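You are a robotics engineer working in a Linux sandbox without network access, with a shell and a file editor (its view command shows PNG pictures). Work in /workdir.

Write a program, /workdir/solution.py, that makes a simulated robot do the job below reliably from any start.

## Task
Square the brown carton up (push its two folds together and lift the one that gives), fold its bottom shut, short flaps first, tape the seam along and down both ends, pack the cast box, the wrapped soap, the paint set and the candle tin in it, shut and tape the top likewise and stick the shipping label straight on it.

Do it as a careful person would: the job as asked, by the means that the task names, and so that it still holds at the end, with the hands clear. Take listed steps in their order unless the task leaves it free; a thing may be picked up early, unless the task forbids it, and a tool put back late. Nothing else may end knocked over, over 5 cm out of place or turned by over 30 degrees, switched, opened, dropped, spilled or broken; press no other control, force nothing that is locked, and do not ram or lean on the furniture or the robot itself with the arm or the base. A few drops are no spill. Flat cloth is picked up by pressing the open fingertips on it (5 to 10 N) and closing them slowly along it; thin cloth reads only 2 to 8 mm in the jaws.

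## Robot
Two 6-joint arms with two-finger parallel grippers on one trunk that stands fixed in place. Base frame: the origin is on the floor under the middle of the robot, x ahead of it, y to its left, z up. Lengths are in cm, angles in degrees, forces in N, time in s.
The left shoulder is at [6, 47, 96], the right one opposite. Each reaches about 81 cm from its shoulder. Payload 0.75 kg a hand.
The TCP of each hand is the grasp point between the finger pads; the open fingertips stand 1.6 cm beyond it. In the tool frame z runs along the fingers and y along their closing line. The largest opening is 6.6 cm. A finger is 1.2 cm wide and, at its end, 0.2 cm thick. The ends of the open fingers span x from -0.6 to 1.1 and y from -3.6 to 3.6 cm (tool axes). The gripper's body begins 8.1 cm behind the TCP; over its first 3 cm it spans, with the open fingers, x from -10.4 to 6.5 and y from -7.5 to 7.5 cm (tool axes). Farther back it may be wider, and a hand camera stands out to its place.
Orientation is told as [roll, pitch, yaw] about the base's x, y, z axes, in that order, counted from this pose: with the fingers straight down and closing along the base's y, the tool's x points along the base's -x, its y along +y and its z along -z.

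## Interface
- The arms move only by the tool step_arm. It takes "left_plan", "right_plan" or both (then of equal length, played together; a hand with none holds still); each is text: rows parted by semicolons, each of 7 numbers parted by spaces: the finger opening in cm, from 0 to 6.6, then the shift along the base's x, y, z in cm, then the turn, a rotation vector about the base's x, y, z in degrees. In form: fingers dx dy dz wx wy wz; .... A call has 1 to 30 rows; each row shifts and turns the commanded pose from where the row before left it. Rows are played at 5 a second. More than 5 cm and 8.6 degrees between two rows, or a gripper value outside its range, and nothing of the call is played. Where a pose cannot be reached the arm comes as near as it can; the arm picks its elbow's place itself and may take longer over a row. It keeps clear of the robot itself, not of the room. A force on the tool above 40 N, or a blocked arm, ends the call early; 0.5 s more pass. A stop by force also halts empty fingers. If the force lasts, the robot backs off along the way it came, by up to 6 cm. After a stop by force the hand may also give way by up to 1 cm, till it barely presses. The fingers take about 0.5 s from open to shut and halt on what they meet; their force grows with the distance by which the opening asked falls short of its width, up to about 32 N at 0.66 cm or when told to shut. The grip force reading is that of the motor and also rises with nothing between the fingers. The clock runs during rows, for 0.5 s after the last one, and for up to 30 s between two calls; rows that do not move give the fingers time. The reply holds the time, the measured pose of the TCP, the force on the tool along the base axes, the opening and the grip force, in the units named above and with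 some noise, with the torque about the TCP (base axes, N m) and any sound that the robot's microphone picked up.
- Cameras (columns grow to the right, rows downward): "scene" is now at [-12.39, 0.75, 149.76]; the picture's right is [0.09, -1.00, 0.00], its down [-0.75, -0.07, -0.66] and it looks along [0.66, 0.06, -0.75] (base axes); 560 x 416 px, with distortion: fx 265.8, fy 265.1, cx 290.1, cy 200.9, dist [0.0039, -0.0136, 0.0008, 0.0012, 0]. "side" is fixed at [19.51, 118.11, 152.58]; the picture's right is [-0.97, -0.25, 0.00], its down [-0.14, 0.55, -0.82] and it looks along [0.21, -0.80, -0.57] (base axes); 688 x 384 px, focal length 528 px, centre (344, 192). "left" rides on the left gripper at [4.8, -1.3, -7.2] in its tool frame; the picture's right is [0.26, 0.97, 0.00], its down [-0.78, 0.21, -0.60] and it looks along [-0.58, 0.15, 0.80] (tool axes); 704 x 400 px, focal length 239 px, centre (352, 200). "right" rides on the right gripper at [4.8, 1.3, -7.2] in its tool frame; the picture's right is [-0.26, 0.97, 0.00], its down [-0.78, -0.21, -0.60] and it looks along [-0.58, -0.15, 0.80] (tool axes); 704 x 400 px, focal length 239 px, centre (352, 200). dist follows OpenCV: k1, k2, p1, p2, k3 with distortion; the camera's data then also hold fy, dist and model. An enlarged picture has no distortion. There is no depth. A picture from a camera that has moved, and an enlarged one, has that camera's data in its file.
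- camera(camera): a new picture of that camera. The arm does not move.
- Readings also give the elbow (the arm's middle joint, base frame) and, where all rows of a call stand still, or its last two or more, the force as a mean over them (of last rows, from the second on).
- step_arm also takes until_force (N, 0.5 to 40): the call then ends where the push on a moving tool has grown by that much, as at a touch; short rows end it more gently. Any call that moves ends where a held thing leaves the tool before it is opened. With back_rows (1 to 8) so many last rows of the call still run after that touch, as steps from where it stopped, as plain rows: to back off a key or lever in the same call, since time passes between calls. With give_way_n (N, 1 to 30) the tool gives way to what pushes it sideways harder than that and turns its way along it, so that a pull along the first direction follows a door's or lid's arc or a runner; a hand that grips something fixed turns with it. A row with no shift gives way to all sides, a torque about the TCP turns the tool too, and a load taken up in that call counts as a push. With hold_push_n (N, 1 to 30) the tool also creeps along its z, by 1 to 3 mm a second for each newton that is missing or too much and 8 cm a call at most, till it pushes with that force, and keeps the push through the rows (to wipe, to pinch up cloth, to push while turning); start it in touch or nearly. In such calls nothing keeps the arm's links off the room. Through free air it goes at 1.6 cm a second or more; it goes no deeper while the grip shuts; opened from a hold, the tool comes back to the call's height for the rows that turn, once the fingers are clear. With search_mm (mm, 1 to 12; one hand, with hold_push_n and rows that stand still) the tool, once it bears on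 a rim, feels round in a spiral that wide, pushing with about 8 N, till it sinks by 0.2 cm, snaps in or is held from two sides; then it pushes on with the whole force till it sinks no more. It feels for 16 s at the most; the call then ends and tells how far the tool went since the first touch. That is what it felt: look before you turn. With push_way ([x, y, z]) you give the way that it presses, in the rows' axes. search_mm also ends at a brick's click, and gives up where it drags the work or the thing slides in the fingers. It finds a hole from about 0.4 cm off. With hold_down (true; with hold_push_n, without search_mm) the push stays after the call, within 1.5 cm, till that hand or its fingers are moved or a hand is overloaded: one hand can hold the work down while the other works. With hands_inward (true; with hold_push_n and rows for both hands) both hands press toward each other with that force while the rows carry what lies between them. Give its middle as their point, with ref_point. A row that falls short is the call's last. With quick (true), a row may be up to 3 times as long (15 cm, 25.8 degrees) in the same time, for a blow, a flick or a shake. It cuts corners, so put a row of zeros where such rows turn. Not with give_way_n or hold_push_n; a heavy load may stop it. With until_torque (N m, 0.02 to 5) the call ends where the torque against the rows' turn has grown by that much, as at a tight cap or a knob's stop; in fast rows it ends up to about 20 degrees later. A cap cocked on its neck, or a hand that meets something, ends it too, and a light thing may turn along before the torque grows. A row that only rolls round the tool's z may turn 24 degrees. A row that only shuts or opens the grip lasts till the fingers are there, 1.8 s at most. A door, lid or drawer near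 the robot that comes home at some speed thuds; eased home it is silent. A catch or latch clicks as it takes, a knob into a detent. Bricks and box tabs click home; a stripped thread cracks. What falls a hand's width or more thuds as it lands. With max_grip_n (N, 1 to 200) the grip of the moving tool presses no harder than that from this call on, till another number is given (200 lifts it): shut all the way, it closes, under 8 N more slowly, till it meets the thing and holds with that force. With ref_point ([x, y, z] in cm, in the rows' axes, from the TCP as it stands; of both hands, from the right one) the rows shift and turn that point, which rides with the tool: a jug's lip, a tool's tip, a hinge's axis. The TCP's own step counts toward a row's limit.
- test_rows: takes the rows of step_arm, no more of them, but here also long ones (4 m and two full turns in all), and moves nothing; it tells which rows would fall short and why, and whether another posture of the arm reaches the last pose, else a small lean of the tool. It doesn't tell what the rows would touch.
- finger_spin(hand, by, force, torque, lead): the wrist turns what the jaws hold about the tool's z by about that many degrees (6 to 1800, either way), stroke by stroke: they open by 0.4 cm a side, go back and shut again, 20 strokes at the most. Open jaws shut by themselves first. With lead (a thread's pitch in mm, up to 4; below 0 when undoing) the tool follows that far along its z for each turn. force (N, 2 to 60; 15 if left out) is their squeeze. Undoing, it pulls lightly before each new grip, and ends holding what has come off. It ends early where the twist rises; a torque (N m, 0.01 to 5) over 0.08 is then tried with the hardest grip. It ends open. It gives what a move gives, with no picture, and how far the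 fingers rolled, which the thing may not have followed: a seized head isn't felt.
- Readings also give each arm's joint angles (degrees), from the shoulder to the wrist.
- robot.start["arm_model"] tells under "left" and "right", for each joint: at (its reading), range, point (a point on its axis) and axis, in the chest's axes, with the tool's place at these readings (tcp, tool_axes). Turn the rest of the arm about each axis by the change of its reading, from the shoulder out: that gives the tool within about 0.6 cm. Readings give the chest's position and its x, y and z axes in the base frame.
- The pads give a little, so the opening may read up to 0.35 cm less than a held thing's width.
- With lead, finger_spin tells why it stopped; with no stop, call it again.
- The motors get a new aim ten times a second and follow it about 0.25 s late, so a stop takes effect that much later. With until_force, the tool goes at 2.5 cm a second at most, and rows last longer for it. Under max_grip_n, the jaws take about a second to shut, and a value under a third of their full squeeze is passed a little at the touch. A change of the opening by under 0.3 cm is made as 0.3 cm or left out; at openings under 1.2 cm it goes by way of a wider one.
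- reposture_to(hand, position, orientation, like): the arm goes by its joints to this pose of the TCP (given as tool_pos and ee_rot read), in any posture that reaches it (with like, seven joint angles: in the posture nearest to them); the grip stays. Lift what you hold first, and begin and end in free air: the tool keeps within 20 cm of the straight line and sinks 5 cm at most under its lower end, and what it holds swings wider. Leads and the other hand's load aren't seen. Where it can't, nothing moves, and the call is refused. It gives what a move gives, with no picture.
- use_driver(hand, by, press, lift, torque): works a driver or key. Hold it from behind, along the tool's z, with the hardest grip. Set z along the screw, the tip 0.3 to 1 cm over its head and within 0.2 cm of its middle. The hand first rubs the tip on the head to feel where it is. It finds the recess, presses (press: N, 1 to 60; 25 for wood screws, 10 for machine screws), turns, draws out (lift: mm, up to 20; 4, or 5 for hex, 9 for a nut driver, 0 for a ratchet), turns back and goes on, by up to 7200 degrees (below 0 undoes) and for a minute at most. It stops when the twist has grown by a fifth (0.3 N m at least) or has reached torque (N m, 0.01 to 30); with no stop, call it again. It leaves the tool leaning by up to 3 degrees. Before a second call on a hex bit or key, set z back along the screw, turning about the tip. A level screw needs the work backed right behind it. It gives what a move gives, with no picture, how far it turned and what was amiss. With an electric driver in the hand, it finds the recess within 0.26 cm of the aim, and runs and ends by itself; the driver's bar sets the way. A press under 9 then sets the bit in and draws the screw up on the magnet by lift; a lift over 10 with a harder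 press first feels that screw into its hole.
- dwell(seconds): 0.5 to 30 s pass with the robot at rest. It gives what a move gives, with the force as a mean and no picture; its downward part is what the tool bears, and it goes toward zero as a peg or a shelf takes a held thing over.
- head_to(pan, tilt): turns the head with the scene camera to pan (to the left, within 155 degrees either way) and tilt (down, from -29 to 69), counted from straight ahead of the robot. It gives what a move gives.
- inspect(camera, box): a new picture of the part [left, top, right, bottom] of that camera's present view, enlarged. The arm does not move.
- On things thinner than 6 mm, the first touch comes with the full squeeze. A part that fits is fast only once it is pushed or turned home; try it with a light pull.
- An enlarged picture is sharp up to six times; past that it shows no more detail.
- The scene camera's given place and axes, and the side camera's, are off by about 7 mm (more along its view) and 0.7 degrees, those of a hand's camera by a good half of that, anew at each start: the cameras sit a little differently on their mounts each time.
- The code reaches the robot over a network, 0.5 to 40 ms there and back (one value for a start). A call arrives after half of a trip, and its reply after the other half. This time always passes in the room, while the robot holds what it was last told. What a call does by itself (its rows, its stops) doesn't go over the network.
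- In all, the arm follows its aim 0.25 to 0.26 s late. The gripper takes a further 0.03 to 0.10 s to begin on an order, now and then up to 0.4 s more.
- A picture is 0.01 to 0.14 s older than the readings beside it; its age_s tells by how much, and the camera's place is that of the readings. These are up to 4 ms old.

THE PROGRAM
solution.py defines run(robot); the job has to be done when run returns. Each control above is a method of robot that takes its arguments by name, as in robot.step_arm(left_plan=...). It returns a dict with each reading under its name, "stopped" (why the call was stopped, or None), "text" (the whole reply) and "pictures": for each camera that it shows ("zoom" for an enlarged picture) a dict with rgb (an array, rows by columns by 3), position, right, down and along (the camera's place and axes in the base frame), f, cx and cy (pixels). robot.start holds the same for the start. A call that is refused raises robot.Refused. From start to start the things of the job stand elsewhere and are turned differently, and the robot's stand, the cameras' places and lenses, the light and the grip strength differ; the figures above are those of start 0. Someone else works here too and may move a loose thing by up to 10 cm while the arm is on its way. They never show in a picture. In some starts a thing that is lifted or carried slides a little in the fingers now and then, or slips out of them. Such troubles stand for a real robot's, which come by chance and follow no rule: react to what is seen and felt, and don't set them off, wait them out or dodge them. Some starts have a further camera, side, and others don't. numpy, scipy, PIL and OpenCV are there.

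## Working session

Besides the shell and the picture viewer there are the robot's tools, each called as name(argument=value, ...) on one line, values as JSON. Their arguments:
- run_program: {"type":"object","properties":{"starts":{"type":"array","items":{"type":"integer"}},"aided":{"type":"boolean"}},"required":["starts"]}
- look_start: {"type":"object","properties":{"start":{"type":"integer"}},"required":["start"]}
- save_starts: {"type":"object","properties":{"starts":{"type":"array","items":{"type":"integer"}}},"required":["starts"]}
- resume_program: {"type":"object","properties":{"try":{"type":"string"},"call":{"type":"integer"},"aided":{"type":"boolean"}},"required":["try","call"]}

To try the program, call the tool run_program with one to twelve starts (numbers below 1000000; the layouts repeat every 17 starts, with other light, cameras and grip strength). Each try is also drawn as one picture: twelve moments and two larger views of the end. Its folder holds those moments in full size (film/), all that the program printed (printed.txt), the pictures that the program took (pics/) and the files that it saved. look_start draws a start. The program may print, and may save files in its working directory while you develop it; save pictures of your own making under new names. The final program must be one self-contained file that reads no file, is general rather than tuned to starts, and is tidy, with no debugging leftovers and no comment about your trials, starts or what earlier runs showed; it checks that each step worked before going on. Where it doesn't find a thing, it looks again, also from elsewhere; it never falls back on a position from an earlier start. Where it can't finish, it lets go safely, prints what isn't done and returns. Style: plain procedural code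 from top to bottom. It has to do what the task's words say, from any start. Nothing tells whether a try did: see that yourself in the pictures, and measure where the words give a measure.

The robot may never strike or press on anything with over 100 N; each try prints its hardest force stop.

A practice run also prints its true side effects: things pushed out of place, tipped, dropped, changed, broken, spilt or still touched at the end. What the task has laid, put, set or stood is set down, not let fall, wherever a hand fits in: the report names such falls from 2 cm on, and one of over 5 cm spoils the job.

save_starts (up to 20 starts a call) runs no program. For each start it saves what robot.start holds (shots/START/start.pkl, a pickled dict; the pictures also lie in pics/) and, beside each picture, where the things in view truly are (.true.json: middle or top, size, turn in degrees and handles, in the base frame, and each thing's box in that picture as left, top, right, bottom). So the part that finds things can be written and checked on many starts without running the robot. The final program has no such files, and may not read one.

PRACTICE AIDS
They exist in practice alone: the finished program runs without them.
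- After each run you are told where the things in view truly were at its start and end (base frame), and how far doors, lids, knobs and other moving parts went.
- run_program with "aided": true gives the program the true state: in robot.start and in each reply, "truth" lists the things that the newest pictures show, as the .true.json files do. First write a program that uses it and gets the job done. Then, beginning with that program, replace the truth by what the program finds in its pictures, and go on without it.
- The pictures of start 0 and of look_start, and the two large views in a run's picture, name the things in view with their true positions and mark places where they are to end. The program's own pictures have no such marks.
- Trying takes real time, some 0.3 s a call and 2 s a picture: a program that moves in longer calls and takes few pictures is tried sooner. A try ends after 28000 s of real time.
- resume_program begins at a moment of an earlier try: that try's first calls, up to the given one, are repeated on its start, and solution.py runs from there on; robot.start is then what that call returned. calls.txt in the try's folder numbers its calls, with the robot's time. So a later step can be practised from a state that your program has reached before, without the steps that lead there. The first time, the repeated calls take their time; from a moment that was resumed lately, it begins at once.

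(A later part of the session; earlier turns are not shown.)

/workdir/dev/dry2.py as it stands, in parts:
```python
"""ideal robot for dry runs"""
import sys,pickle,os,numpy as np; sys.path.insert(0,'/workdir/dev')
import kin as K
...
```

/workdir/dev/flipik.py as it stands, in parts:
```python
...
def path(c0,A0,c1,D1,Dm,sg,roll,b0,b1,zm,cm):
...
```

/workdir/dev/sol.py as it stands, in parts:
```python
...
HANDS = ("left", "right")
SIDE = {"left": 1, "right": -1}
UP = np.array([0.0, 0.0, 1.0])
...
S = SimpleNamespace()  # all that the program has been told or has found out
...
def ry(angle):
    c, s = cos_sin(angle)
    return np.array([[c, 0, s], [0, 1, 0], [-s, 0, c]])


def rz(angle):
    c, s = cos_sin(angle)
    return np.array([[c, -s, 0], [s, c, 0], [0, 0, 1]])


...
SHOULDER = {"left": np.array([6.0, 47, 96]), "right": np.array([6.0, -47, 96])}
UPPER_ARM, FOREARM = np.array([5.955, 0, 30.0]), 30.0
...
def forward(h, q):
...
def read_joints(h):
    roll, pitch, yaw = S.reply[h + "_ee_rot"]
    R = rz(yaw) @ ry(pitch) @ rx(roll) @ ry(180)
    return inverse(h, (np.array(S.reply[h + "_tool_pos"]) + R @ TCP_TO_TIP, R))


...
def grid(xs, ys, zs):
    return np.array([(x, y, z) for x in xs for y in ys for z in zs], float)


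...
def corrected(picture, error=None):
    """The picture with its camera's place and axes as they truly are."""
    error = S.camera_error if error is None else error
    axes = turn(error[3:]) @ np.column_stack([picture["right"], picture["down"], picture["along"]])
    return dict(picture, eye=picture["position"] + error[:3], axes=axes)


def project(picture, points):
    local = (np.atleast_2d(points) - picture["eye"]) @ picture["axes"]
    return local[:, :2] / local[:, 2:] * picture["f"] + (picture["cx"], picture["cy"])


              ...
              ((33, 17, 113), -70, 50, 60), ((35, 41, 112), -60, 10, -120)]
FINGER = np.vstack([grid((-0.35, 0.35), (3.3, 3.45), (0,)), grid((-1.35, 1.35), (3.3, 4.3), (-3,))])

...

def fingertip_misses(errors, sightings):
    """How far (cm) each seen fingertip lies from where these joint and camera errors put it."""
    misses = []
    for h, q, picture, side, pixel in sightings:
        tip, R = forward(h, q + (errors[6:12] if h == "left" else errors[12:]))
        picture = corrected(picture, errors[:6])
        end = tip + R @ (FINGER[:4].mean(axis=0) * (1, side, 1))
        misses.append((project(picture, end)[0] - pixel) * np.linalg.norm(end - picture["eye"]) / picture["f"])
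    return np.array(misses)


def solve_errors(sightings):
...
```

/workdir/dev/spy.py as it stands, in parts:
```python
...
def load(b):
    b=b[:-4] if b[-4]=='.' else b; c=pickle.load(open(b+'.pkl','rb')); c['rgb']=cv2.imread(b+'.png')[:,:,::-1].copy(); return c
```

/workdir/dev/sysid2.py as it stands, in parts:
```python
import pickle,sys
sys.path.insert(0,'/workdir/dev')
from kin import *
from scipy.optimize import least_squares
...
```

View /workdir/v/a.png

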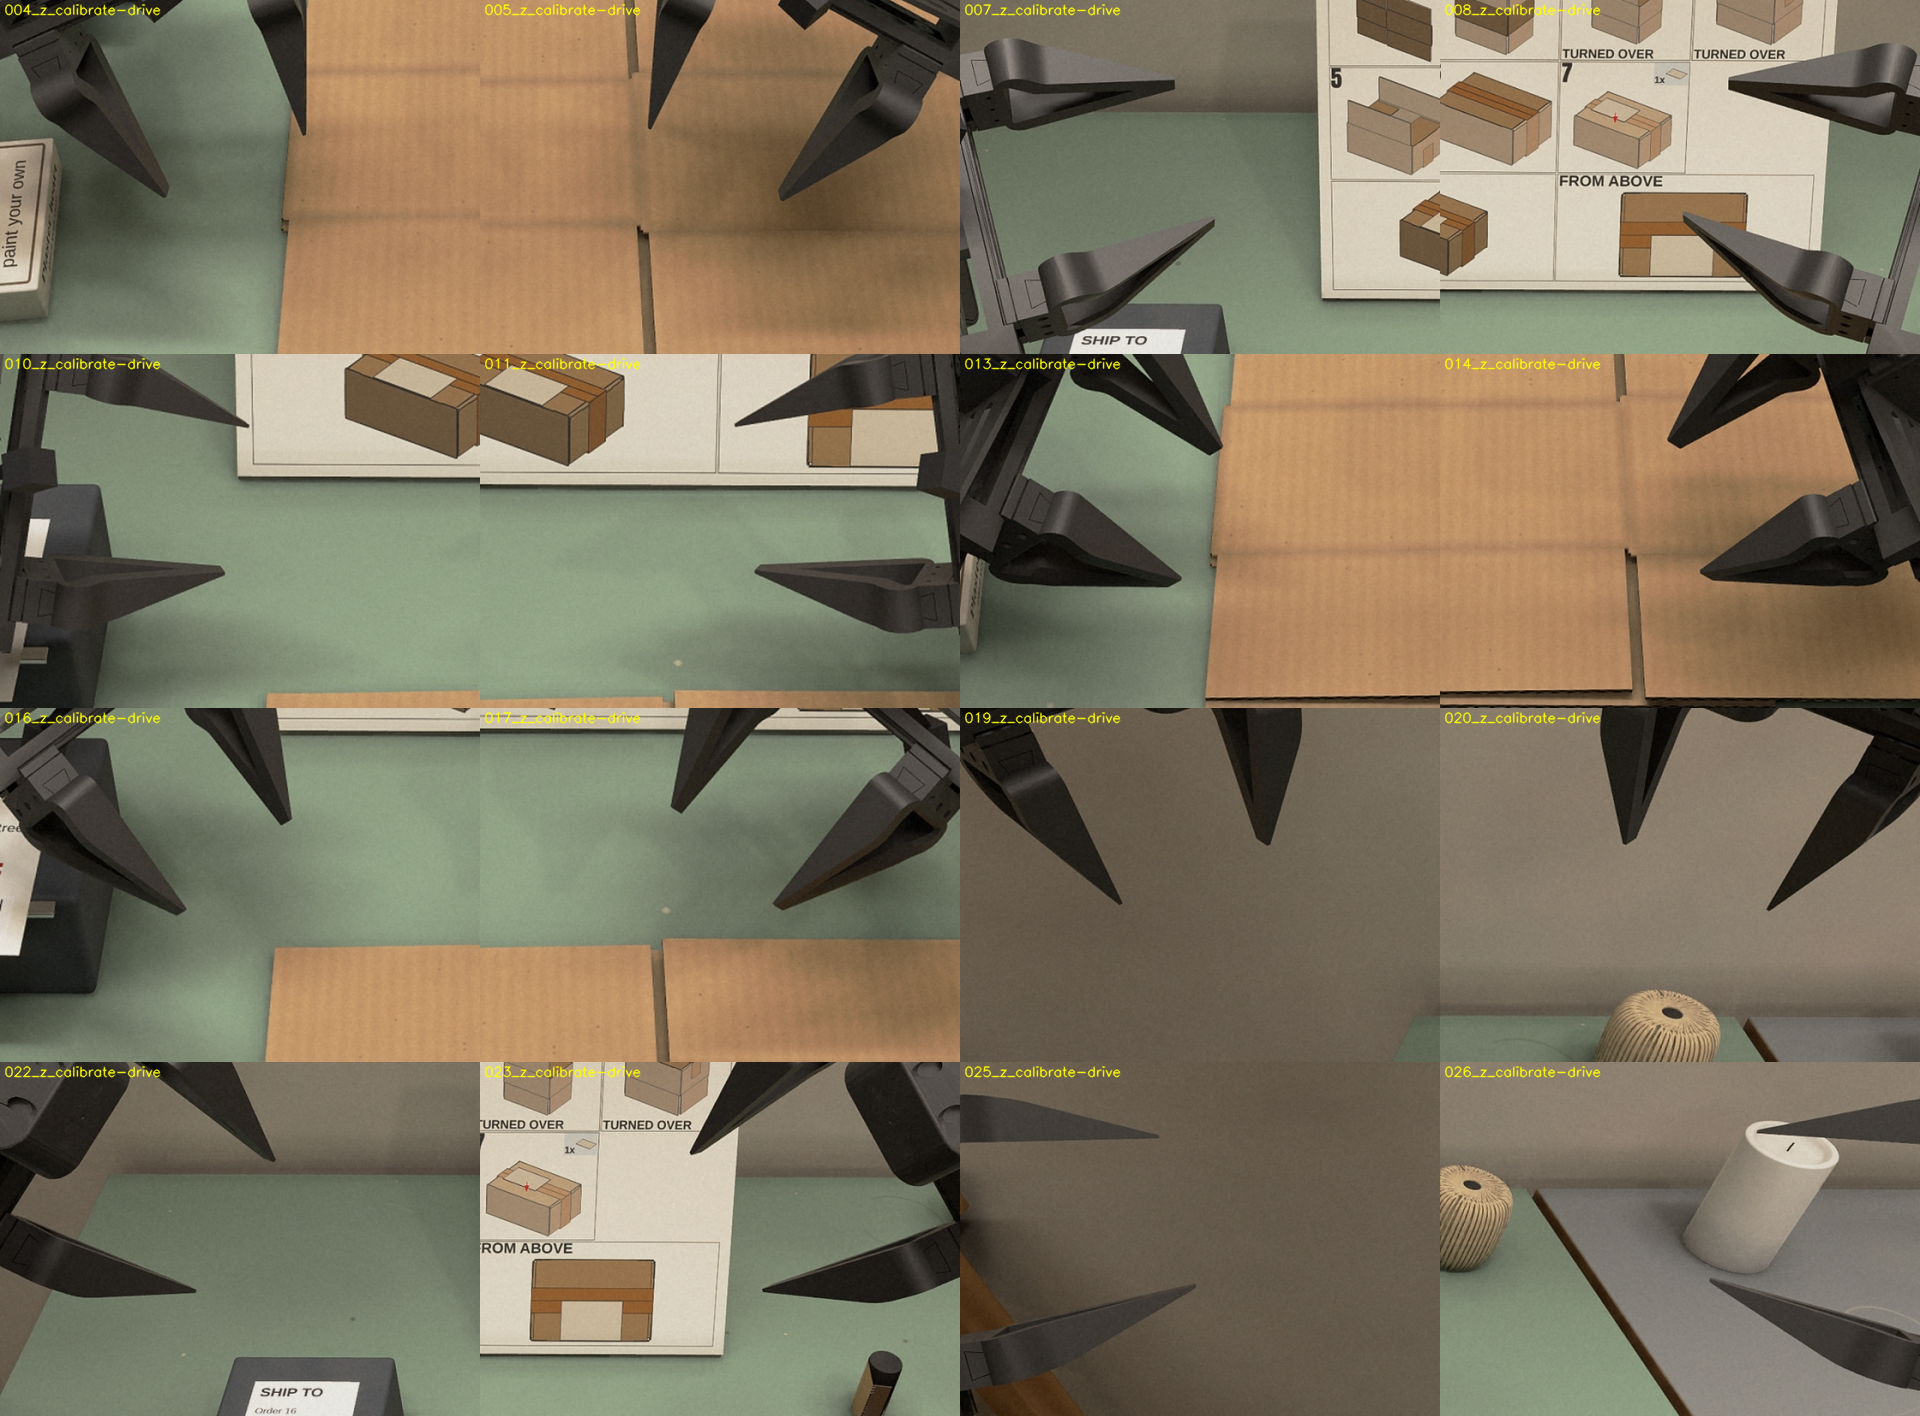

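```bash
cd /workdir && cat > /tmp/geo.py <<'E'
import sys,glob,time; sys.path.insert(0,'/workdir/dev')
import sol; from sol import *; from spy import load
from scipy.ndimage import map_coordinates
np.set_printoptions(precision=2,suppress=True,linewidth=170)
def data(s):
    out=[]
    for i,f in enumerate(sorted(glob.glob(f'runs/063_start{s}/my/*calibrate*.png'))):
        c=load(f); vars(S).update(c['S']); h=HANDS[i%2]; out.append((h,read_joints(h),corrected(c)))
    return out
def model(g,side,D=3):
    return np.vstack([grid((g[0]-g[1],g[0]+g[1]),(g[2],g[2]+g[3]),(g[8],)),grid((g[4]-g[5],g[4]+g[5]),(g[6],g[6]+g[7]),(-D,))])*(1,side,1)
def outline(pic,pose,pts):
    k=project(pic,pose[0]+pts@pose[1].T); hull=cv2.convexHull(k.astype(np.float32),returnPoints=False)[:,0]
    P=[];N=[];I=[]
    for a,b in zip(hull,np.roll(hull,-1)):
        if min(a,b)<4:
            al=k[b]-k[a]; L=np.linalg.norm(al); n=np.array([al[1],-al[0]])/L
            m=max(1,int(L/4)) if max(a,b)>3 else max(1,int(L/2))
            for t in (np.arange(m)+.5)/m: P.append(k[a]+al*t); N.append(n); I.append((a,b,t))
    return np.array(P),np.array(N),np.array(I)
g=np.array([0,.25,3.3,.12,0,1.2,3.3,.7,0])
DS={s:data(s) for s in (13,11,3)}
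E={}
for s,d in DS.items():
    sg=[]
    for h,q,c in d:
        pose=forward(h,q); gray=cv2.GaussianBlur(c['rgb'].astype(np.float32).mean(2),(0,0),1)
        for side in (1,-1):
            k=project(c,pose[0]+np.array([[0,3.35*side,0],[0,3.6*side,-3]])@pose[1].T); al=k[0]-k[1]; al/=np.linalg.norm(al)
            v,u=np.indices(gray.shape); near=np.hypot(u-k[0,0],v-k[0,1])<c['f']*2.8/np.linalg.norm(pose[0]-c['eye'])
            if near.sum()==0: continue
            th,_=cv2.threshold(np.uint8(gray[near]),0,255,cv2.THRESH_OTSU)
            m=np.uint8((gray<th)&near); n,lab,stt,_=cv2.connectedComponentsWithStats(m)
            if n<2: continue
            j=1+np.argmax(stt[1:,4]); p=np.argwhere(lab==j)[:,::-1]; sg.append((h,q,c,side,p[np.argmax(p@al)].astype(float)))
    e,m=solve_errors(sg); E[s]=e; print(s,e[:6],e[6:12],e[12:],np.median(m),(m>.3).sum())
# joint refinement with edges
for it,rad in enumerate((8,6,4,3,3)):
    obs=[]
    for s,d in DS.items():
        e=E[s]
        for h,q,c in d:
            cc=corrected(c,e[:6]); pose=forward(h,q+(e[6:12] if h=='left' else e[12:])); im=cv2.GaussianBlur(c['rgb'].astype(np.float32),(0,0),.7)
            for side in (1,-1):
                P,N,I=outline(cc,pose,model(g,side)); t=np.arange(-rad,rad+.01,.25)
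                X=P[:,None]+N[:,None]*t[None,:,None]
                prof=np.stack([map_coordinates(im[...,k],[X[...,1],X[...,0]],order=3,mode='nearest',prefilter=False) for k in range(3)],-1)
                gr=np.gradient(prof,axis=1); sc=np.linalg.norm(gr,axis=2)+.5*gr.sum(2); j=sc.argmax(1); ok=(j>0)&(j<len(t)-1)&(sc.max(1)>2)
                obs.append((s,h,q,c,side,X[np.arange(len(j)),j][ok],N[ok],I[ok]))
    keys=list(DS)
    def res(x):
        g=x[:9]; r=[]
        for s,h,q,c,side,X,N,I in obs:
            e=x[9+18*keys.index(s):][:18]; cc=corrected(c,e[:6]); pose=forward(h,q+(e[6:12] if h=='left' else e[12:]))
            k=project(cc,pose[0]+model(g,side)@pose[1].T); a,b=I[:,0].astype(int),I[:,1].astype(int)
            r.append(((k[a]+(k[b]-k[a])*I[:,2:]-X)*N).sum(1))
        return np.r_[np.concatenate(r),.3*x[9:]/np.tile([1,.7,1,.7,.7,.7]+[1,.5,.7,2.5,1.5,2.5]*2,len(keys))]
    x=least_squares(res,np.r_[g,np.concatenate([E[s] for s in keys])],loss='cauchy',f_scale=.7,max_nfev=12).x
    g=x[:9]; E={s:x[9+18*i:][:18] for i,s in enumerate(keys)}; print('g',g.round(3),np.median(np.abs(res(x))))
for s,e in E.items(): print(s,e[:6],e[6:12],e[12:])
ims=[]
for h,q,c in DS[13]:
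    e=E[13]; cc=corrected(c,e[:6]); pose=forward(h,q+(e[6:12] if h=='left' else e[12:]))
    for side in (1,-1):
        k=project(cc,pose[0]+model(g,side)@pose[1].T); px=k.mean(0)
        im=cv2.resize(cv2.getRectSubPix(c['rgb'][:,:,::-1].copy(),(100,100),tuple(px)),(200,200),interpolation=cv2.INTER_CUBIC)
        cv2.polylines(im,[cv2.convexHull(np.int32(((k-px)*2+99.5)*16))],True,(0,0,255),1,cv2.LINE_AA,4); ims.append(im)
cv2.imwrite('v/a.png',np.vstack([np.hstack(ims[i:i+8]) for i in range(0,32,8)]))
E
time python3 /tmp/geo.py
```

```text
13 [-0.83  0.19  0.29 -0.52  0.63 -1.57] [ 1.68  0.45 -1.41  1.3   0.81 -1.04] [-2.23  0.81  1.15 -1.91 -1.04  4.24] 0.4075546089326112 16
11 [-1.06 -0.69  0.99  0.15 -0.06  0.2 ] [-1.94 -0.39  0.48 -0.43 -1.39 -1.11] [ 0.37 -0.05 -0.73  1.85 -0.9   1.77] 0.2196324800782051 13
3 [-0.61  0.61  1.08  0.33  0.6  -0.37] [ 2.54  1.8  -2.86 -4.14  2.11  0.41] [ 0.78  0.6   0.28 -3.74 -0.43  0.89] 0.6553394774489697 21
g [ 0.1   0.53  3.3   0.15 -0.16  1.38  3.59  0.89  0.09] 0.9083896654218035
g [ 0.04  0.51  3.3   0.16 -0.22  1.37  3.61  1.13 -0.01] 0.45689257144279133
g [ 0.04  0.5   3.3   0.15 -0.22  1.37  3.62  1.18  0.01] 0.3442386211413971
g [ 0.05  0.5   3.3   0.15 -0.21  1.37  3.62  1.18  0.02] 0.3034656884394318
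g [ 0.06  0.5   3.3   0.15 -0.2   1.37  3.62  1.18  0.02] 0.3077290128655973
13 [-0.36  0.21 -0.41 -0.21  1.25 -1.74] [ 1.85  0.59 -0.47  0.82  0.69  0.2 ] [ 0.08 -0.24  2.41 -0.47  5.26  2.16]
11 [-0.83 -1.23  0.08  0.18 -0.38  0.15] [-1.59 -0.52  0.55  1.89 -0.8  -1.21] [-0.26 -0.56  0.32  1.87 -1.43  1.93]
3 [-0.79 -0.26  1.07  0.66  1.04  0.61] [ 1.94  1.49 -0.57 -4.01  0.77 -0.09] [ 1.62  0.17  0.86 -4.49 -0.67  1.25]
real	0m41.046s
user	0m46.335s
sys	0m0.332s
```

View /workdir/v/a.png

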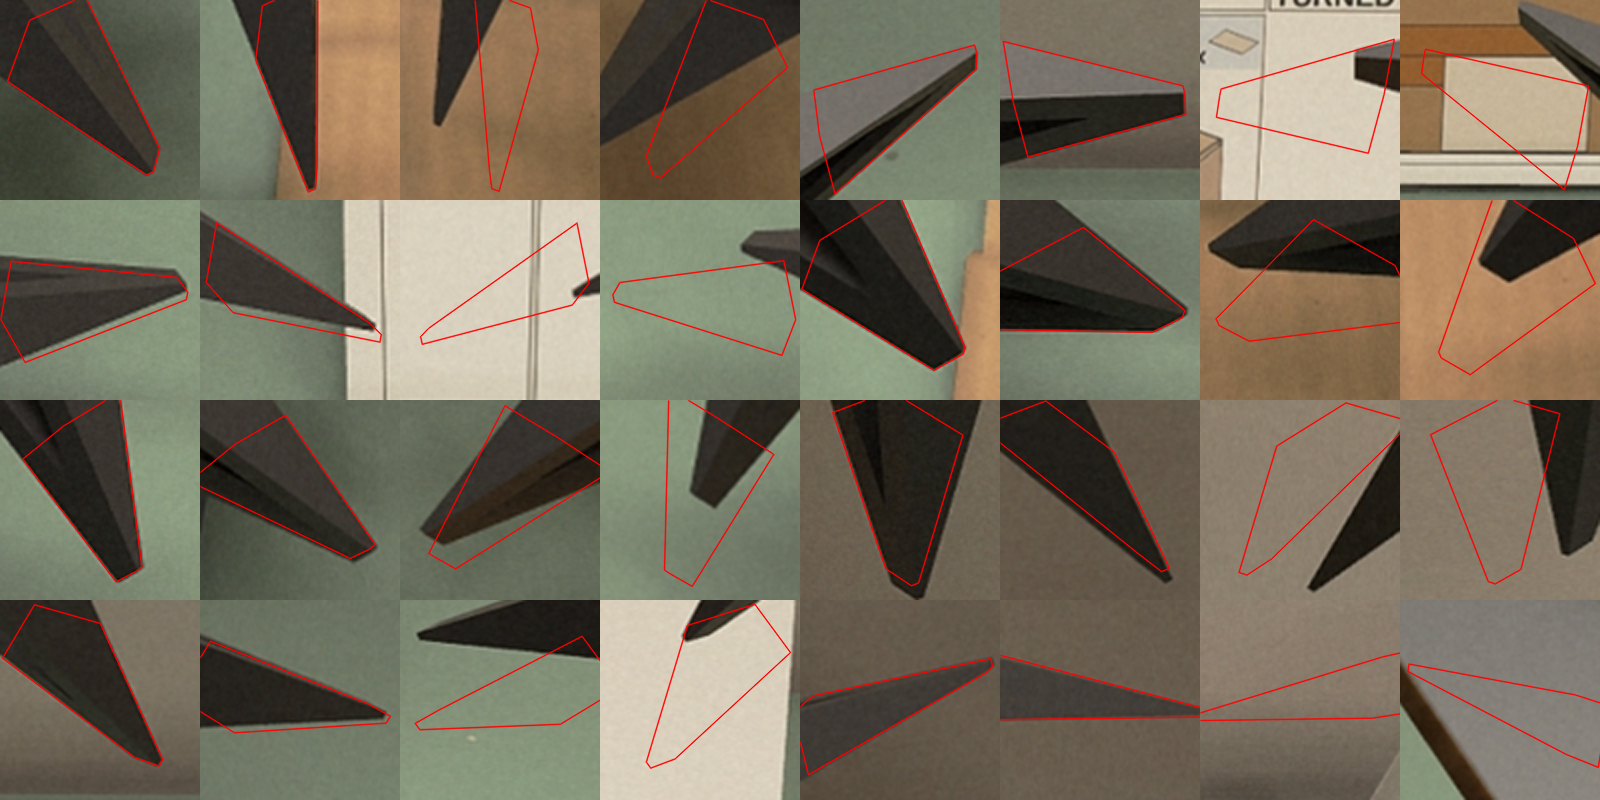

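```bash
cd /workdir && python3 - <<'E'
s=open('dev/src/30_cal.py').read()
a=s.index('FINGER = '); b=s.index('def fingertip_misses')
s=s[:a]+'''FINGER = np.vstack([grid((-0.45, 0.55), (3.3, 3.45), (0,)), grid((-1.55, 1.15), (3.6, 4.8), (-3,))])


def slopes(picture, blur=1.0):
    """How the logarithm of each colour changes to the right and downward."""
    image = cv2.GaussianBlur(np.log(picture["rgb"].astype(np.float32) + 20), (0, 0), blur)
    return np.gradient(image, axis=1), np.gradient(image, axis=0)


def finger_shift(picture, pose, sides, cm):
    """The shift in pixels, within so many cm, that lays the outlines of open fingers best on the picture's edges."""
    radius = int(cm * picture["f"] / np.linalg.norm(pose[0] - picture["eye"]))
    right, down = slopes(picture)
    margin, fit = 300, np.zeros((2 * radius + 1,) * 2)
    for side in sides:
        corners = project(picture, pose[0] + FINGER * (1, side, 1) @ pose[1].T)
        hull = cv2.convexHull(corners.astype(np.float32), returnPoints=False)[:, 0]
        for a, b in zip(hull, np.roll(hull, -1)):
            if min(a, b) < 4:
                along = corners[b] - corners[a]
                length = np.linalg.norm(along)
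                slope = (right * along[1] - down * along[0]) / length
                edge = np.pad(np.tanh((np.linalg.norm(slope, axis=2) + 0.5 * slope.sum(axis=2)) / 0.2), margin)
                for t in np.arange(0.5, length, 1.5) / length:
                    weight = 1 if max(a, b) > 3 else 3
                    fit += weight * cv2.getRectSubPix(np.float32(edge), fit.shape, tuple(corners[a] + along * t + margin))
    return np.array(cv2.minMaxLoc(fit)[3]) - radius


def finger_end(pose, side):
    return pose[0] + pose[1] @ (FINGER[:4].mean(axis=0) * (1, side, 1))


def arm_pose(errors, h, q):
    return forward(h, q + (errors[6:12] if h == "left" else errors[12:]))


def sight_fingers(shots, errors, groups, cm):
    sightings = []
    for h, q, picture in shots:
        picture, pose = corrected(picture, errors[:6]), arm_pose(errors, h, q)
        for sides in groups:
            shift = finger_shift(picture, pose, sides, cm)
            sightings += [(h, q, picture, side, project(picture, finger_end(pose, side))[0] + shift) for side in sides]
    return sightings


'''+s[b:]
s=s.replace('''        tip, R = forward(h, q + (errors[6:12] if h == "left" else errors[12:]))
        picture = corrected(picture, errors[:6])
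        end = tip + R @ (FINGER[:4].mean(axis=0) * (1, side, 1))
''','''        picture, end = corrected(picture, errors[:6]), finger_end(arm_pose(errors, h, q), side)
''')
open('dev/src/30_cal.py','w').write(s)
E
./build; cat > /tmp/cal.py <<'E'
import sys,glob,time,pickle; sys.path.insert(0,'/workdir/dev')
import sol; from sol import *; from spy import load
np.set_printoptions(precision=2,suppress=True,linewidth=170)
def data(s):
    out=[]
    for i,f in enumerate(sorted(glob.glob(f'runs/063_start{s}/my/*calibrate*.png'))):
        c=load(f); vars(S).update(c['S']); h=HANDS[i%2]; out.append((h,read_joints(h),corrected(c)))
    return out
E={}
for s in (11,13,104,114,3):
    d=data(s); t0=time.time(); e=np.zeros(18)
    for groups,cm in (([(1,-1)],5),([(1,),(-1,)],.8)):
        sg=sight_fingers(d,e,groups,cm); e,m=solve_errors(sg); print(s,e[:6],e[6:12],e[12:],'med %.3f'%np.median(m),np.sort(m)[-5:],'%.1fs'%(time.time()-t0))
    E[s]=e
pickle.dump(E,open('/tmp/E.pkl','wb'))
E
python3 /tmp/cal.py
```

```text
11 [-0.52 -1.19 -0.41 -0.01 -0.21  0.02] [-1.33 -0.21  0.62  2.48 -0.48 -2.95] [-0.55 -0.51  0.97  1.46 -1.34 -2.88] med 0.096 [0.21 0.28 0.29 0.29 0.55] 6.6s
11 [-0.17 -1.12 -0.16 -0.05 -0.02 -0.28] [-1.08  0.18 -0.12  3.   -0.66 -0.53] [-1.   -0.07  0.68  1.78 -1.33  1.96] med 0.090 [0.2  0.23 0.24 0.3  0.79] 12.0s
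13 [ 0.84 -0.29 -1.04 -0.04  0.5   0.53] [-0.92  0.37  0.06  1.01  0.75  0.17] [-0.99  0.13  0.64  2.82 -0.92 -3.81] med 0.080 [0.31 0.31 0.33 0.36 0.79] 5.8s
13 [ 1.41 -0.23 -1.1  -0.09  0.75  0.68] [-1.21  0.51  0.1   1.32  0.75 -0.83] [-0.78  0.48  0.05  3.09 -1.37 -0.8 ] med 0.059 [0.15 0.16 0.19 0.19 0.23] 11.4s
104 [ 0.29 -0.64 -1.04  0.06  0.05  0.24] [-0.87 -0.28 -0.14  0.71  1.35  0.68] [ 1.38 -0.47  0.21 -1.95 -2.    0.27] med 0.083 [0.32 0.32 0.35 0.47 0.55] 6.5s
104 [ 0.24 -0.58 -1.14  0.07 -0.01  0.06] [-0.75 -0.39 -0.14  0.89  1.32  0.55] [ 1.55 -0.35 -0.26 -2.84 -1.1  -2.28] med 0.029 [0.07 0.09 0.1  0.11 0.11] 12.2s
114 [ 1.71  0.22 -0.93  0.37 -0.84 -0.8 ] [ 1.74 -0.14 -0.41 -2.47 -2.65 -0.22] [-0.29 -0.06 -0.17 -0.24 -0.    2.61] med 0.156 [0.41 0.41 0.5  0.57 0.69] 6.7s
114 [ 1.92  0.62 -0.9   0.17 -0.54 -0.84] [ 1.54  0.47 -0.76 -3.27 -2.15 -1.74] [ 0.03 -0.   -0.22 -0.69 -0.06  0.53] med 0.050 [0.1  0.1  0.12 0.13 0.14] 13.2s
3 [-1.27 -0.11  0.99  0.64  0.45  0.4 ] [ 2.07 -0.56  1.12 -4.11 -2.03  0.35] [ 1.29 -0.37  0.88 -3.71 -0.65  2.41] med 0.251 [0.7  0.77 0.85 0.86 1.21] 8.0s
3 [-1.33  0.19  1.2   0.56  0.55  0.4 ] [ 2.02  0.33 -0.07 -5.03 -0.06 -0.66] [ 1.57 -0.01  0.58 -4.13 -0.64  0.52] med 0.088 [0.25 0.25 0.27 0.34 1.51] 14.8s
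```

```bash
cd /workdir && python3 - <<'E'
s=open('/tmp/geo.py').read()
a=s.index("g=np.array([0,.25"); b=s.index("# joint refinement")
s=s[:a]+"import pickle\ng=np.array([0.05,.5,3.3,.15,-.2,1.37,3.6,1.18,0]); E=pickle.load(open('/tmp/E.pkl','rb')); DS={s:data(s) for s in E}\n"+s[b:]
s=s.replace("enumerate((8,6,4,3,3))","enumerate((6,4,3))").replace("ims=[]","pickle.dump(E,open('/tmp/E2.pkl','wb')); ims=[]").replace("DS[13]","DS[3]").replace("E[13]","E[3]")
open('/tmp/geo2.py','w').write(s)
E
time python3 /tmp/geo2.py; python3 -c "
import sys; sys.path.insert(0,'dev'); from spy import load; import glob
c=load(sorted(glob.glob('runs/063_start3/my/*survey*png'))[0]); 
for k,v in c['truth'].items(): print(v)
"
```

```text
g [ 0.09  0.5   3.3   0.14 -0.19  1.37  3.62  1.17  0.01] 0.4090522386876581
g [ 0.09  0.51  3.3   0.14 -0.18  1.37  3.62  1.17  0.01] 0.35994833198079934
g [ 0.1   0.5   3.3   0.14 -0.17  1.37  3.62  1.17  0.02] 0.31971890575280965
11 [-0.44 -1.02 -0.16 -0.09 -0.15 -0.1 ] [-1.34 -0.04  0.21  2.92 -0.39 -0.99] [-0.64 -0.2   0.55  1.9  -1.36  1.62]
13 [ 1.71  0.   -0.83 -0.17  1.16  0.54] [-1.27  0.8   0.17  1.56  0.69 -0.94] [-0.77  0.76  0.    3.22 -1.29 -1.35]
104 [ 0.33 -0.49 -1.09  0.02  0.06  0.05] [-0.76 -0.42 -0.09  0.91  1.24  0.7 ] [ 1.53 -0.14 -0.4  -2.88 -1.11 -1.88]
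114 [ 2.09  0.73 -0.84  0.12 -0.5  -0.98] [ 1.56  0.59 -0.94 -3.12 -2.33 -1.6 ] [-0.15  0.12 -0.32 -0.7  -0.15  1.04]
3 [-1.02 -0.09  1.35  0.74  0.95  0.6 ] [ 1.91  0.85  0.05 -5.12 -0.04 -0.86] [ 2.    0.05  0.47 -4.72 -0.66  1.95]
{'name': 'brown carton', 'centre': [39.5, -15.3, 74.2], 'size': [22.0, 9.6, 0.4], 'yaw': -64.0, 'tilt': 0, 'foot_top_z': [74.0, 74.3], 't': 32.0, 'n': 28}
{'name': 'cast box', 'centre': [30.8, 26.5, 75.5], 'size': [8.4, 5.4, 3.0], 'yaw': 46.0, 'tilt': 0, 'foot_top_z': [74.0, 77.0], 't': 32.0, 'n': 28}
{'name': 'brown carton inside', 'top': [35.7, -17.2, 81.8], 'size': [20.8, 13.8], 'yaw': -64.0, 't': 32.0, 'n': 28}
{'name': 'wrapped soap', 'centre': [28.6, 10.8, 75.3], 'size': [7.8, 5.2, 2.6], 'yaw': -73.0, 'tilt': 0, 'foot_top_z': [74.0, 76.6], 't': 32.0, 'n': 28}
{'name': 'paint set', 'centre': [23.4, -33.4, 75.6], 'size': [9.2, 3.4, 3.2], 'yaw': -103.0, 'tilt': 0, 'foot_top_z': [74.0, 77.2], 't': 32.0, 'n': 28}
{'name': 'candle tin', 'centre': [41.3, 27.5, 75.8], 'size': [5.4, 5.4, 3.7], 'yaw': -148.0, 'tilt': 0, 'foot_top_z': [74.0, 77.7], 't': 32.0, 'n': 28}
{'name': 'shipping label', 'centre': [40.7, 11.0, 81.5], 'size': [7.6, 11.4, 0.0], 'yaw': -126.0, 'tilt': 0, 'foot_top_z': [81.4, 81.6], 't': 32.0, 'n': 28}
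{'name': 'label feeder', 'centre': [42.8, 9.5, 77.7], 'size': [12.0, 11.8, 7.5], 'yaw': -126.0, 'tilt': 0, 'foot_top_z': [74.0, 81.5], 't': 21.4, 'n': 23}
{'name': 'brown carton back wall', 'centre': [46.0, -28.8, 75.1], 'moves': 'turns', 'axis': [-0.9, -0.43, 0.0], 'pivot': [50.7, -38.8, 74.9], 'now': 178.0, 'shut_open': [90.0, 0.0], 't': 32.0, 'n': 28}
{'name': 'brown carton back bottom flap', 'centre': [38.2, -32.6, 75.1], 'handles': [[37.0, -37.1, 75.1]], 'moves': 'turns', 'axis': [0.43, -0.9, 0.0], 'pivot': [41.6, -30.9, 75.1], 'now': 0.0, 'shut_open': [90.0, 0.0], 't': 32.0, 'n': 28}
{'name': 'brown carton back top flap', 'centre': [53.7, -25.1, 75.1], 'handles': [[56.4, -23.8, 75.1]], 'moves': 'turns', 'axis': [-0.43, 0.9, 0.0], 'pivot': [50.3, -26.8, 75.1], 'now': 0.0, 'shut_open': [90.0, 0.0], 't': 27.9, 'n': 26}
{'name': 'brown carton front bottom flap', 'centre': [31.7, -19.1, 74.2], 'handles': [[27.5, -17.2, 74.2]], 'moves': 'turns', 'axis': [-0.43, 0.9, 0.0], 'pivot': [35.1, -17.4, 74.2], 'now': 0.0, 'shut_open': [90.0, 0.0], 't': 32.0, 'n': 28}
{'name': 'brown carton left wall', 'centre': [37.9, -12.2, 74.8], 'moves': 'turns', 'axis': [-0.9, -0.43, 0.0], 'pivot': [41.2, -18.9, 74.9], 'now': 2.0, 'shut_open': [90.0, 0.0], 't': 32.0, 'n': 28}
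{'name': 'brown carton left bottom flap', 'centre': [30.5, -15.7, 74.8], 'handles': [[28.9, -19.2, 74.9]], 'moves': 'turns', 'axis': [0.43, -0.9, 0.03], 'pivot': [34.0, -14.1, 74.8], 'now': 0.0, 'shut_open': [90.0, 0.0], 't': 32.0, 'n': 28}
{'name': 'brown carton front top flap', 'centre': [47.2, -11.6, 74.2], 'handles': [[49.9, -10.3, 74.2]], 'moves': 'turns', 'axis': [0.43, -0.9, 0.0], 'pivot': [43.8, -13.2, 74.2], 'now': 0.0, 'shut_open': [90.0, 0.0], 't': 21.4, 'n': 23}
{'name': 'brown carton left top flap', 'centre': [45.4, -8.6, 74.8], 'handles': [[48.1, -7.3, 74.8]], 'moves': 'turns', 'axis': [-0.43, 0.9, -0.03], 'pivot': [41.9, -10.3, 74.8], 'now': 0.0, 'shut_open': [90.0, 0.0], 't': 21.4, 'n': 23}
{'name': 'red tape gun', 'centre': [45.0, -54.9, 76.9], 'size': [30.7, 12.5, 5.8], 'yaw': 34.0, 'tilt': 0, 'foot_top_z': [74.0, 79.8], 'handles': [[38.2, -61.6, 76.9]], 't': 32.0, 'n': 28}
{'name': 'leaflet', 'centre': [73.7, -17.9, 87.3], 'size': [42.0, 19.3, 26.5], 'yaw': -93.0, 'tilt': 0, 'foot_top_z': [74.0, 100.5], 't': 19.2, 'n': 20}
real	1m10.144s
user	1m16.605s
sys	0m0.356s
```

View /workdir/v/a.png

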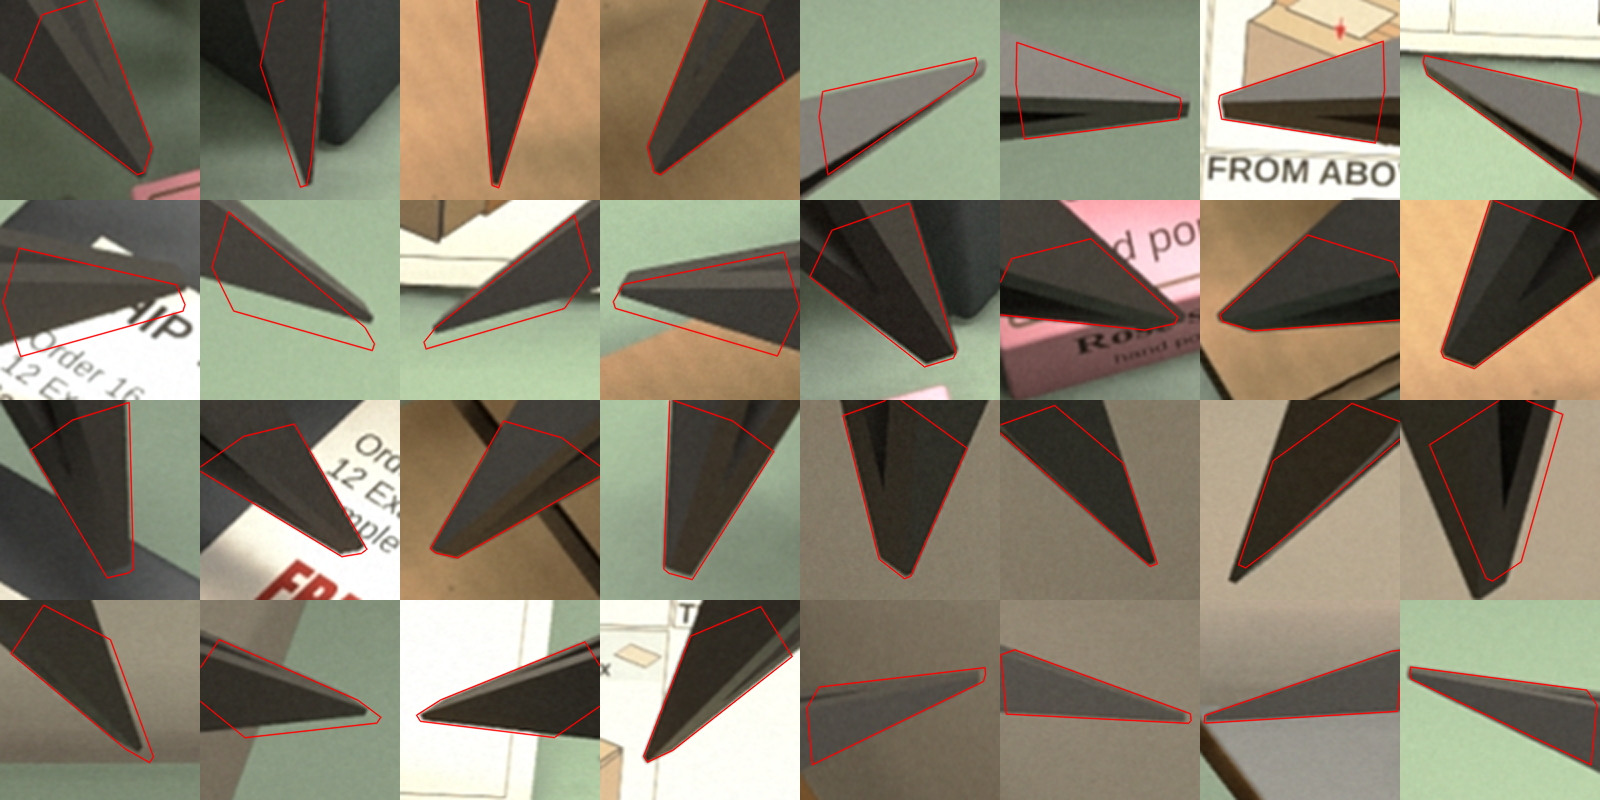

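```bash
cd /workdir && sed -i 's/^FINGER = .*/FINGER = np.vstack([grid((-0.4, 0.6), (3.3, 3.45), (0,)), grid((-1.55, 1.2), (3.62, 4.8), (-3,))])/' dev/src/30_cal.py && ./build && cat > /tmp/sg.py <<'E'
import sys,glob,time,pickle; sys.path.insert(0,'/workdir/dev')
import sol; from sol import *; from spy import load
exec(open('/tmp/cal.py').read().split('E={}')[0])
E=pickle.load(open('/tmp/E.pkl','rb')); SG={}
for s in E:
    d=data(s); sg=sight_fingers(d,E[s],[(1,),(-1,)],1.0); SG[s]=[(h,q,{k:v for k,v in c.items() if k not in('rgb','S','truth')},side,px) for h,q,c,side,px in sg]
pickle.dump(SG,open('/tmp/SG.pkl','wb'))
E
python3 /tmp/sg.py; cat > /tmp/grav.py <<'E'
import sys,pickle; sys.path.insert(0,'/workdir/dev')
import sol; from sol import *
np.set_printoptions(precision=2,suppress=True,linewidth=190)
SG=pickle.load(open('/tmp/SG.pkl','rb')); E=pickle.load(open('/tmp/E.pkl','rb')); keys=list(E)
def levers(h,q,com=(-1.,0,9)):
    s=-SIDE[h]; R1=rz(s*q[0]); R2=R1@ry(q[1]); el=SHOULDER[h]+R2@UPPER_ARM; R3=R2@ry(q[2]); w=el+R3[:,2]*30; R4=R3@rz(s*q[3]); R5=R4@ry(q[4]); R6=R5@rz(s*q[5])
    c=w+R6@np.array(com); g=np.array([0,0,-1.])
    ax=[s*UP,R1[:,1],R2[:,1],s*R3[:,2],R4[:,1],s*R5[:,2]]; pt=[SHOULDER[h],SHOULDER[h],el,w,w,w]
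    t=np.array([np.cross(c-p,g)@a for a,p in zip(ax,pt)])
    t[2]+=np.cross((w+el)/2-el,g)@ax[2]; t[1]+=np.cross((w+el)/2-SHOULDER[h],g)@ax[1]+np.cross((el-SHOULDER[h])/2,g)@ax[1]
    return t/np.array([1,80,50,9,9,1])
for h,q,c,side,px in SG[11][::4]: print(q,levers(h,q))
usual=np.array([1,.7,1,.7,.7,.7]+[1,.5,.7,2.5,1.5,2.5]*2)
L={s:[levers(h,q) for h,q,*_ in SG[s]] for s in keys}
def miss(s,e,k,fn):
    return fingertip_misses(e,[(h,q+k*fn(l),c,side,px) for (h,q,c,side,px),l in zip(SG[s],L[s])])
for s in keys:
    e,m=solve_errors(SG[s]); E[s]=e; r=fingertip_misses(e,SG[s]).reshape(8,2,2,2).mean(2); print(s,'L',r[:,0].ravel()); print(s,'R',r[:,1].ravel())
for name,fn in (('lin',lambda l:l),('sign',lambda l:np.tanh(l/.1))):
  for s in keys:
    x=least_squares(lambda x:np.r_[miss(s,x[:18],x[18:],fn).ravel(),.07*x[:18]/usual,.07*x[18:]/1.],np.r_[E[s],np.zeros(6)],loss='cauchy',f_scale=.12).x
    m=np.linalg.norm(miss(s,x[:18],x[18:],fn),axis=1); print(name,s,x[:6],x[6:12],x[12:18],x[18:],np.median(m).round(3),np.sort(m)[-3:])
E
python3 /tmp/grav.py
```

```text
[42.48 25.59 99.58 42.21 68.17 31.43] [ 0.    1.03  0.73 -0.46 -0.24  0.31]
[ 36.57 -12.1  131.24 126.77  42.06  14.71] [ 0.    0.57  0.94 -0.43 -0.71  0.5 ]
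[ 27.09  30.67 105.81 102.83  50.6  -13.44] [ 0.    1.1   0.73 -0.47 -0.62  0.81]
[  44.83   14.86  124.88   79.74   40.21 -120.98] [ 0.    0.83  0.66 -0.45 -0.44  0.02]
[  28.04   48.46   64.89   49.85   83.92 -115.84] [ 0.    1.32  0.8  -0.76 -0.36 -0.01]
[  12.33   21.17   45.68    0.56  113.88 -118.55] [ 0.    1.02  0.82 -0.1  -0.07  0.01]
[ 39.   -15.51  98.48  20.35  63.43 -94.37] [ 0.    0.55  0.99 -0.41  0.52 -0.55]
[-33.83 -22.39 130.82  77.15  90.41  11.48] [ 0.    0.35  0.86 -0.92 -0.3   0.84]
11 L [ 0.04  0.04 -0.   -0.05 -0.04  0.01  0.    0.04 -0.02 -0.04 -0.04 -0.01  0.07 -0.01  0.04  0.01]
11 R [ 0.01  0.02 -0.04 -0.01  0.03 -0.01 -0.01  0.   -0.   -0.03  0.01 -0.01 -0.05  0.01 -0.    0.03]
13 L [ 0.11  0.04 -0.01 -0.16 -0.03  0.17 -0.01 -0.01 -0.03 -0.04 -0.04 -0.05  0.18  0.07  0.03  0.01]
13 R [-0.04  0.01  0.04 -0.06  0.05  0.06 -0.02  0.01 -0.01 -0.01  0.08 -0.04 -0.12  0.04 -0.05 -0.  ]
104 L [ 0.02  0.03 -0.05 -0.02  0.02  0.04  0.01 -0.02 -0.06 -0.01  0.02 -0.02  0.01  0.    0.    0.  ]
104 R [ 0.01 -0.03  0.01  0.02 -0.05  0.03  0.02 -0.02 -0.01 -0.03 -0.01  0.02  0.    0.02  0.03 -0.01]
114 L [-0.1  -0.05 -0.01  0.03  0.07  0.   -0.   -0.03  0.03  0.01  0.07  0.02 -0.07  0.01 -0.05 -0.  ]
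114 R [ 0.02  0.02  0.02  0.03 -0.03 -0.   -0.   -0.05 -0.01  0.02 -0.03  0.03  0.07 -0.02  0.01 -0.02]
3 L [ 0.07  0.   -0.14 -0.09  0.03  0.36 -0.02 -0.04  0.    0.04 -0.17 -0.05  0.22  0.08  0.02 -0.  ]
3 R [-0.08  0.01  0.1  -0.07 -0.04  0.22  0.03 -0.11  0.01  0.05  0.09 -0.05 -0.13  0.1  -0.02 -0.01]
lin 11 [-0.23 -1.16 -0.06 -0.03  0.04 -0.13] [-1.18 -0.21 -0.03  2.91 -0.55 -1.17] [-0.73 -0.51  0.59  1.84 -1.33  1.5 ] [-0.    0.29  0.13 -0.09  0.01 -0.14] 0.033 [0.05 0.06 0.07]
lin 13 [ 1.8  -0.22 -0.61 -0.08  1.37  0.67] [-1.2   0.16  0.15  1.35  0.72 -0.6 ] [-0.74  0.1   0.12  3.13 -1.45 -1.24] [ 0.    0.49  0.13 -0.21 -0.65  0.27] 0.054 [0.16 0.19 0.27]
lin 104 [ 0.26 -0.56 -1.07  0.05  0.01  0.07] [-0.78 -0.26 -0.09  0.84  1.3   0.59] [ 1.52 -0.2  -0.21 -2.87 -1.1  -1.71] [-0.   -0.08 -0.13 -0.05  0.05  0.15] 0.037 [0.06 0.06 0.07]
lin 114 [ 1.91  0.61 -0.83  0.19 -0.58 -0.84] [ 1.51  0.68 -0.61 -3.29 -2.17 -1.39] [-0.05  0.29 -0.11 -0.68 -0.06  0.58] [ 0.   -0.2  -0.29 -0.06  0.01  0.06] 0.039 [0.1  0.1  0.12]
lin 3 [-0.9   0.38  1.58  0.47  1.08  0.34] [ 1.91  0.57 -0.24 -4.47 -0.15 -0.26] [ 1.6   0.12  0.35 -3.66 -0.73  1.17] [-0.   -0.    0.42  0.32 -1.34  0.34] 0.086 [0.31 0.35 0.53]
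sign 11 [-0.4  -1.16 -0.26 -0.03 -0.23 -0.13] [-1.2   0.13 -0.24  3.27 -0.52 -1.15] [-0.76 -0.17  0.39  2.18 -1.29  1.53] [ 0.   -0.12  0.24  0.32  0.09 -0.41] 0.034 [0.06 0.06 0.08]
sign 13 [ 1.43 -0.24 -1.05 -0.07  0.79  0.7 ] [-1.26  0.08  0.02  2.78  0.91 -0.45] [-0.76  0.02  0.    4.57 -1.37 -1.21] [ 0.    0.41  0.05  1.43 -0.06 -0.05] 0.056 [0.17 0.22 0.22]
sign 104 [ 0.29 -0.57 -1.05  0.05  0.06  0.07] [-0.77 -0.07  0.02  0.73  1.28  0.57] [ 1.53  0.   -0.1  -2.99 -1.11 -1.72] [-0.   -0.28 -0.18 -0.17 -0.03  0.18] 0.034 [0.07 0.07 0.07]
sign 114 [ 1.99  0.62 -0.78  0.18 -0.46 -0.85] [ 1.54  0.23 -0.36 -4.   -2.21 -1.49] [-0.03 -0.14  0.14 -1.39 -0.1   0.52] [ 0.    0.29 -0.41 -0.79 -0.07  0.18] 0.043 [0.09 0.1  0.1 ]
sign 3 [-1.08  0.07  1.43  0.61  0.82  0.46] [ 2.02  0.22 -0.28 -1.82  0.06  0.12] [ 1.58 -0.17  0.38 -0.99 -0.53  1.14] [ 0.    0.16  0.16  3.21 -0.2   0.91] 0.08 [0.26 0.31 0.32]
```

```bash
cd /workdir && cat > /tmp/t.py <<'E'
import sys,pickle,glob; sys.path.insert(0,'/workdir/dev')
import sol; from sol import *; from spy import load
np.set_printoptions(precision=2,suppress=True,linewidth=190)
for s in (11,13,104,114,3):
    for f in sorted(glob.glob(f'runs/063_start{s}/my/*calibrate*.png'))[4:5]:
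        c=load(f); vars(S).update(c['S']); r=S.reply
        print(s,r['chest position'],np.array(r['chest axes']).ravel(),read_joints('left'),r['left_joint angles'],c['position'],c['f'],c['cx'],c['cy'],S.view['f'],S.view.get('fy'),S.view.get('dist'),S.view['cx'],S.view['cy'],c['rgb'].shape)
for s in range(17):
    st=pickle.load(open(f'shots/{s}/start.pkl','rb')); print(s,st['chest position'],np.array(st['chest axes']).ravel()[[1,2,5]]*57.3,st['pictures']['scene']['position'])
E
python3 /tmp/t.py
```

```text
11 [0.0, -0.01, 96.0] [1. 0. 0. 0. 1. 0. 0. 0. 1.] [ 27.09  30.67 105.81 102.83  50.6  -13.44] [27.1, 30.7, 0.0, 105.8, 102.9, 50.6, -13.6] [-11.74   0.02 150.77] 2148.1 490.7 37.8 281.4 280.8 [ 0.   -0.01  0.    0.    0.  ] 290.1 200.9 (414, 560, 3)
13 [-0.01, -0.0, 96.02] [1. 0. 0. 0. 1. 0. 0. 0. 1.] [ 26.82  30.64 106.41 103.27  51.07 -13.96] [26.9, 30.7, 0.0, 106.4, 103.4, 51.1, -14.1] [-11.72   0.01 150.8 ] 2156.0 500.4 24.9 250.5 249.9 [ 0.   -0.01  0.    0.    0.  ] 290.1 200.9 (414, 560, 3)
104 [0.0, -0.01, 95.99] [1. 0. 0. 0. 1. 0. 0. 0. 1.] [ 26.81  30.6  105.57 102.73  51.   -13.44] [26.8, 30.6, 0.0, 105.5, 102.6, 51.1, -13.4] [-11.72  -0.   150.8 ] 2151.9 497.8 41.2 307.6 306.9 [ 0.   -0.01  0.    0.    0.  ] 290.1 200.9 (414, 560, 3)
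114 [0.01, 0.01, 95.99] [1. 0. 0. 0. 1. 0. 0. 0. 1.] [ 26.76  30.77 105.7  102.95  51.26 -13.66] [26.8, 30.8, 0.0, 105.7, 102.9, 51.3, -13.6] [-11.72   0.01 150.79] 2152.7 499.8 40.6 260.6 260.0 [ 0.   -0.01  0.    0.    0.  ] 290.1 200.9 (414, 560, 3)
3 [-0.02, -0.02, 96.0] [1. 0. 0. 0. 1. 0. 0. 0. 1.] [ 26.54  30.16 105.89 102.48  51.16 -13.06] [26.6, 30.2, 0.0, 105.9, 102.5, 51.2, -13.2] [-11.74   0.   150.78] 2155.6 504.8 52.1 245.8 245.2 [ 0.   -0.01  0.    0.    0.  ] 290.1 200.9 (414, 560, 3)
0 [-0.0, -0.01, 95.99] [-0.01  0.    0.  ] [-12.39   0.75 149.76]
1 [0.01, -0.01, 95.99] [-0.01  0.    0.  ] [-13.31  -1.42 148.71]
2 [-0.01, 0.0, 95.99] [-0.01  0.    0.  ] [-12.62   0.53 149.41]
3 [-0.02, -0.02, 96.0] [-0.01  0.    0.  ] [-14.72   0.82 147.36]
4 [-0.01, 0.01, 96.01] [-0.01  0.    0.  ] [-12.18  -0.05 148.7 ]
5 [0.0, -0.01, 95.99] [-0.01  0.    0.  ] [-12.93   0.22 149.  ]
6 [-0.0, -0.0, 96.0] [-0.01  0.    0.  ] [-14.     0.94 147.97]
7 [0.0, -0.01, 96.0] [-0.01  0.    0.  ] [-14.38  -1.72 147.77]
8 [0.01, -0.0, 95.98] [-0.01  0.    0.  ] [-12.34  -1.22 149.91]
9 [-0.01, -0.01, 96.0] [0. 0. 0.] [-14.25  -0.12 147.69]
10 [0.0, 0.0, 96.01] [-0.01  0.    0.  ] [-14.48  -1.59 147.67]
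11 [0.0, -0.01, 96.0] [-0.01  0.    0.  ] [-13.13   0.96 148.84]
12 [0.01, -0.0, 96.0] [-0.01  0.    0.  ] [-12.29  -0.1  149.85]
13 [-0.01, -0.0, 96.02] [-0.01  0.    0.  ] [-12.63  -0.05 149.38]
14 [0.01, -0.02, 96.0] [-0.01  0.    0.  ] [-12.25  -0.8  149.97]
15 [0.0, -0.01, 96.01] [0. 0. 0.] [-13.59  -1.7  148.48]
16 [-0.01, -0.0, 95.99] [-0.01  0.    0.  ] [-12.31   1.85 150.14]
```

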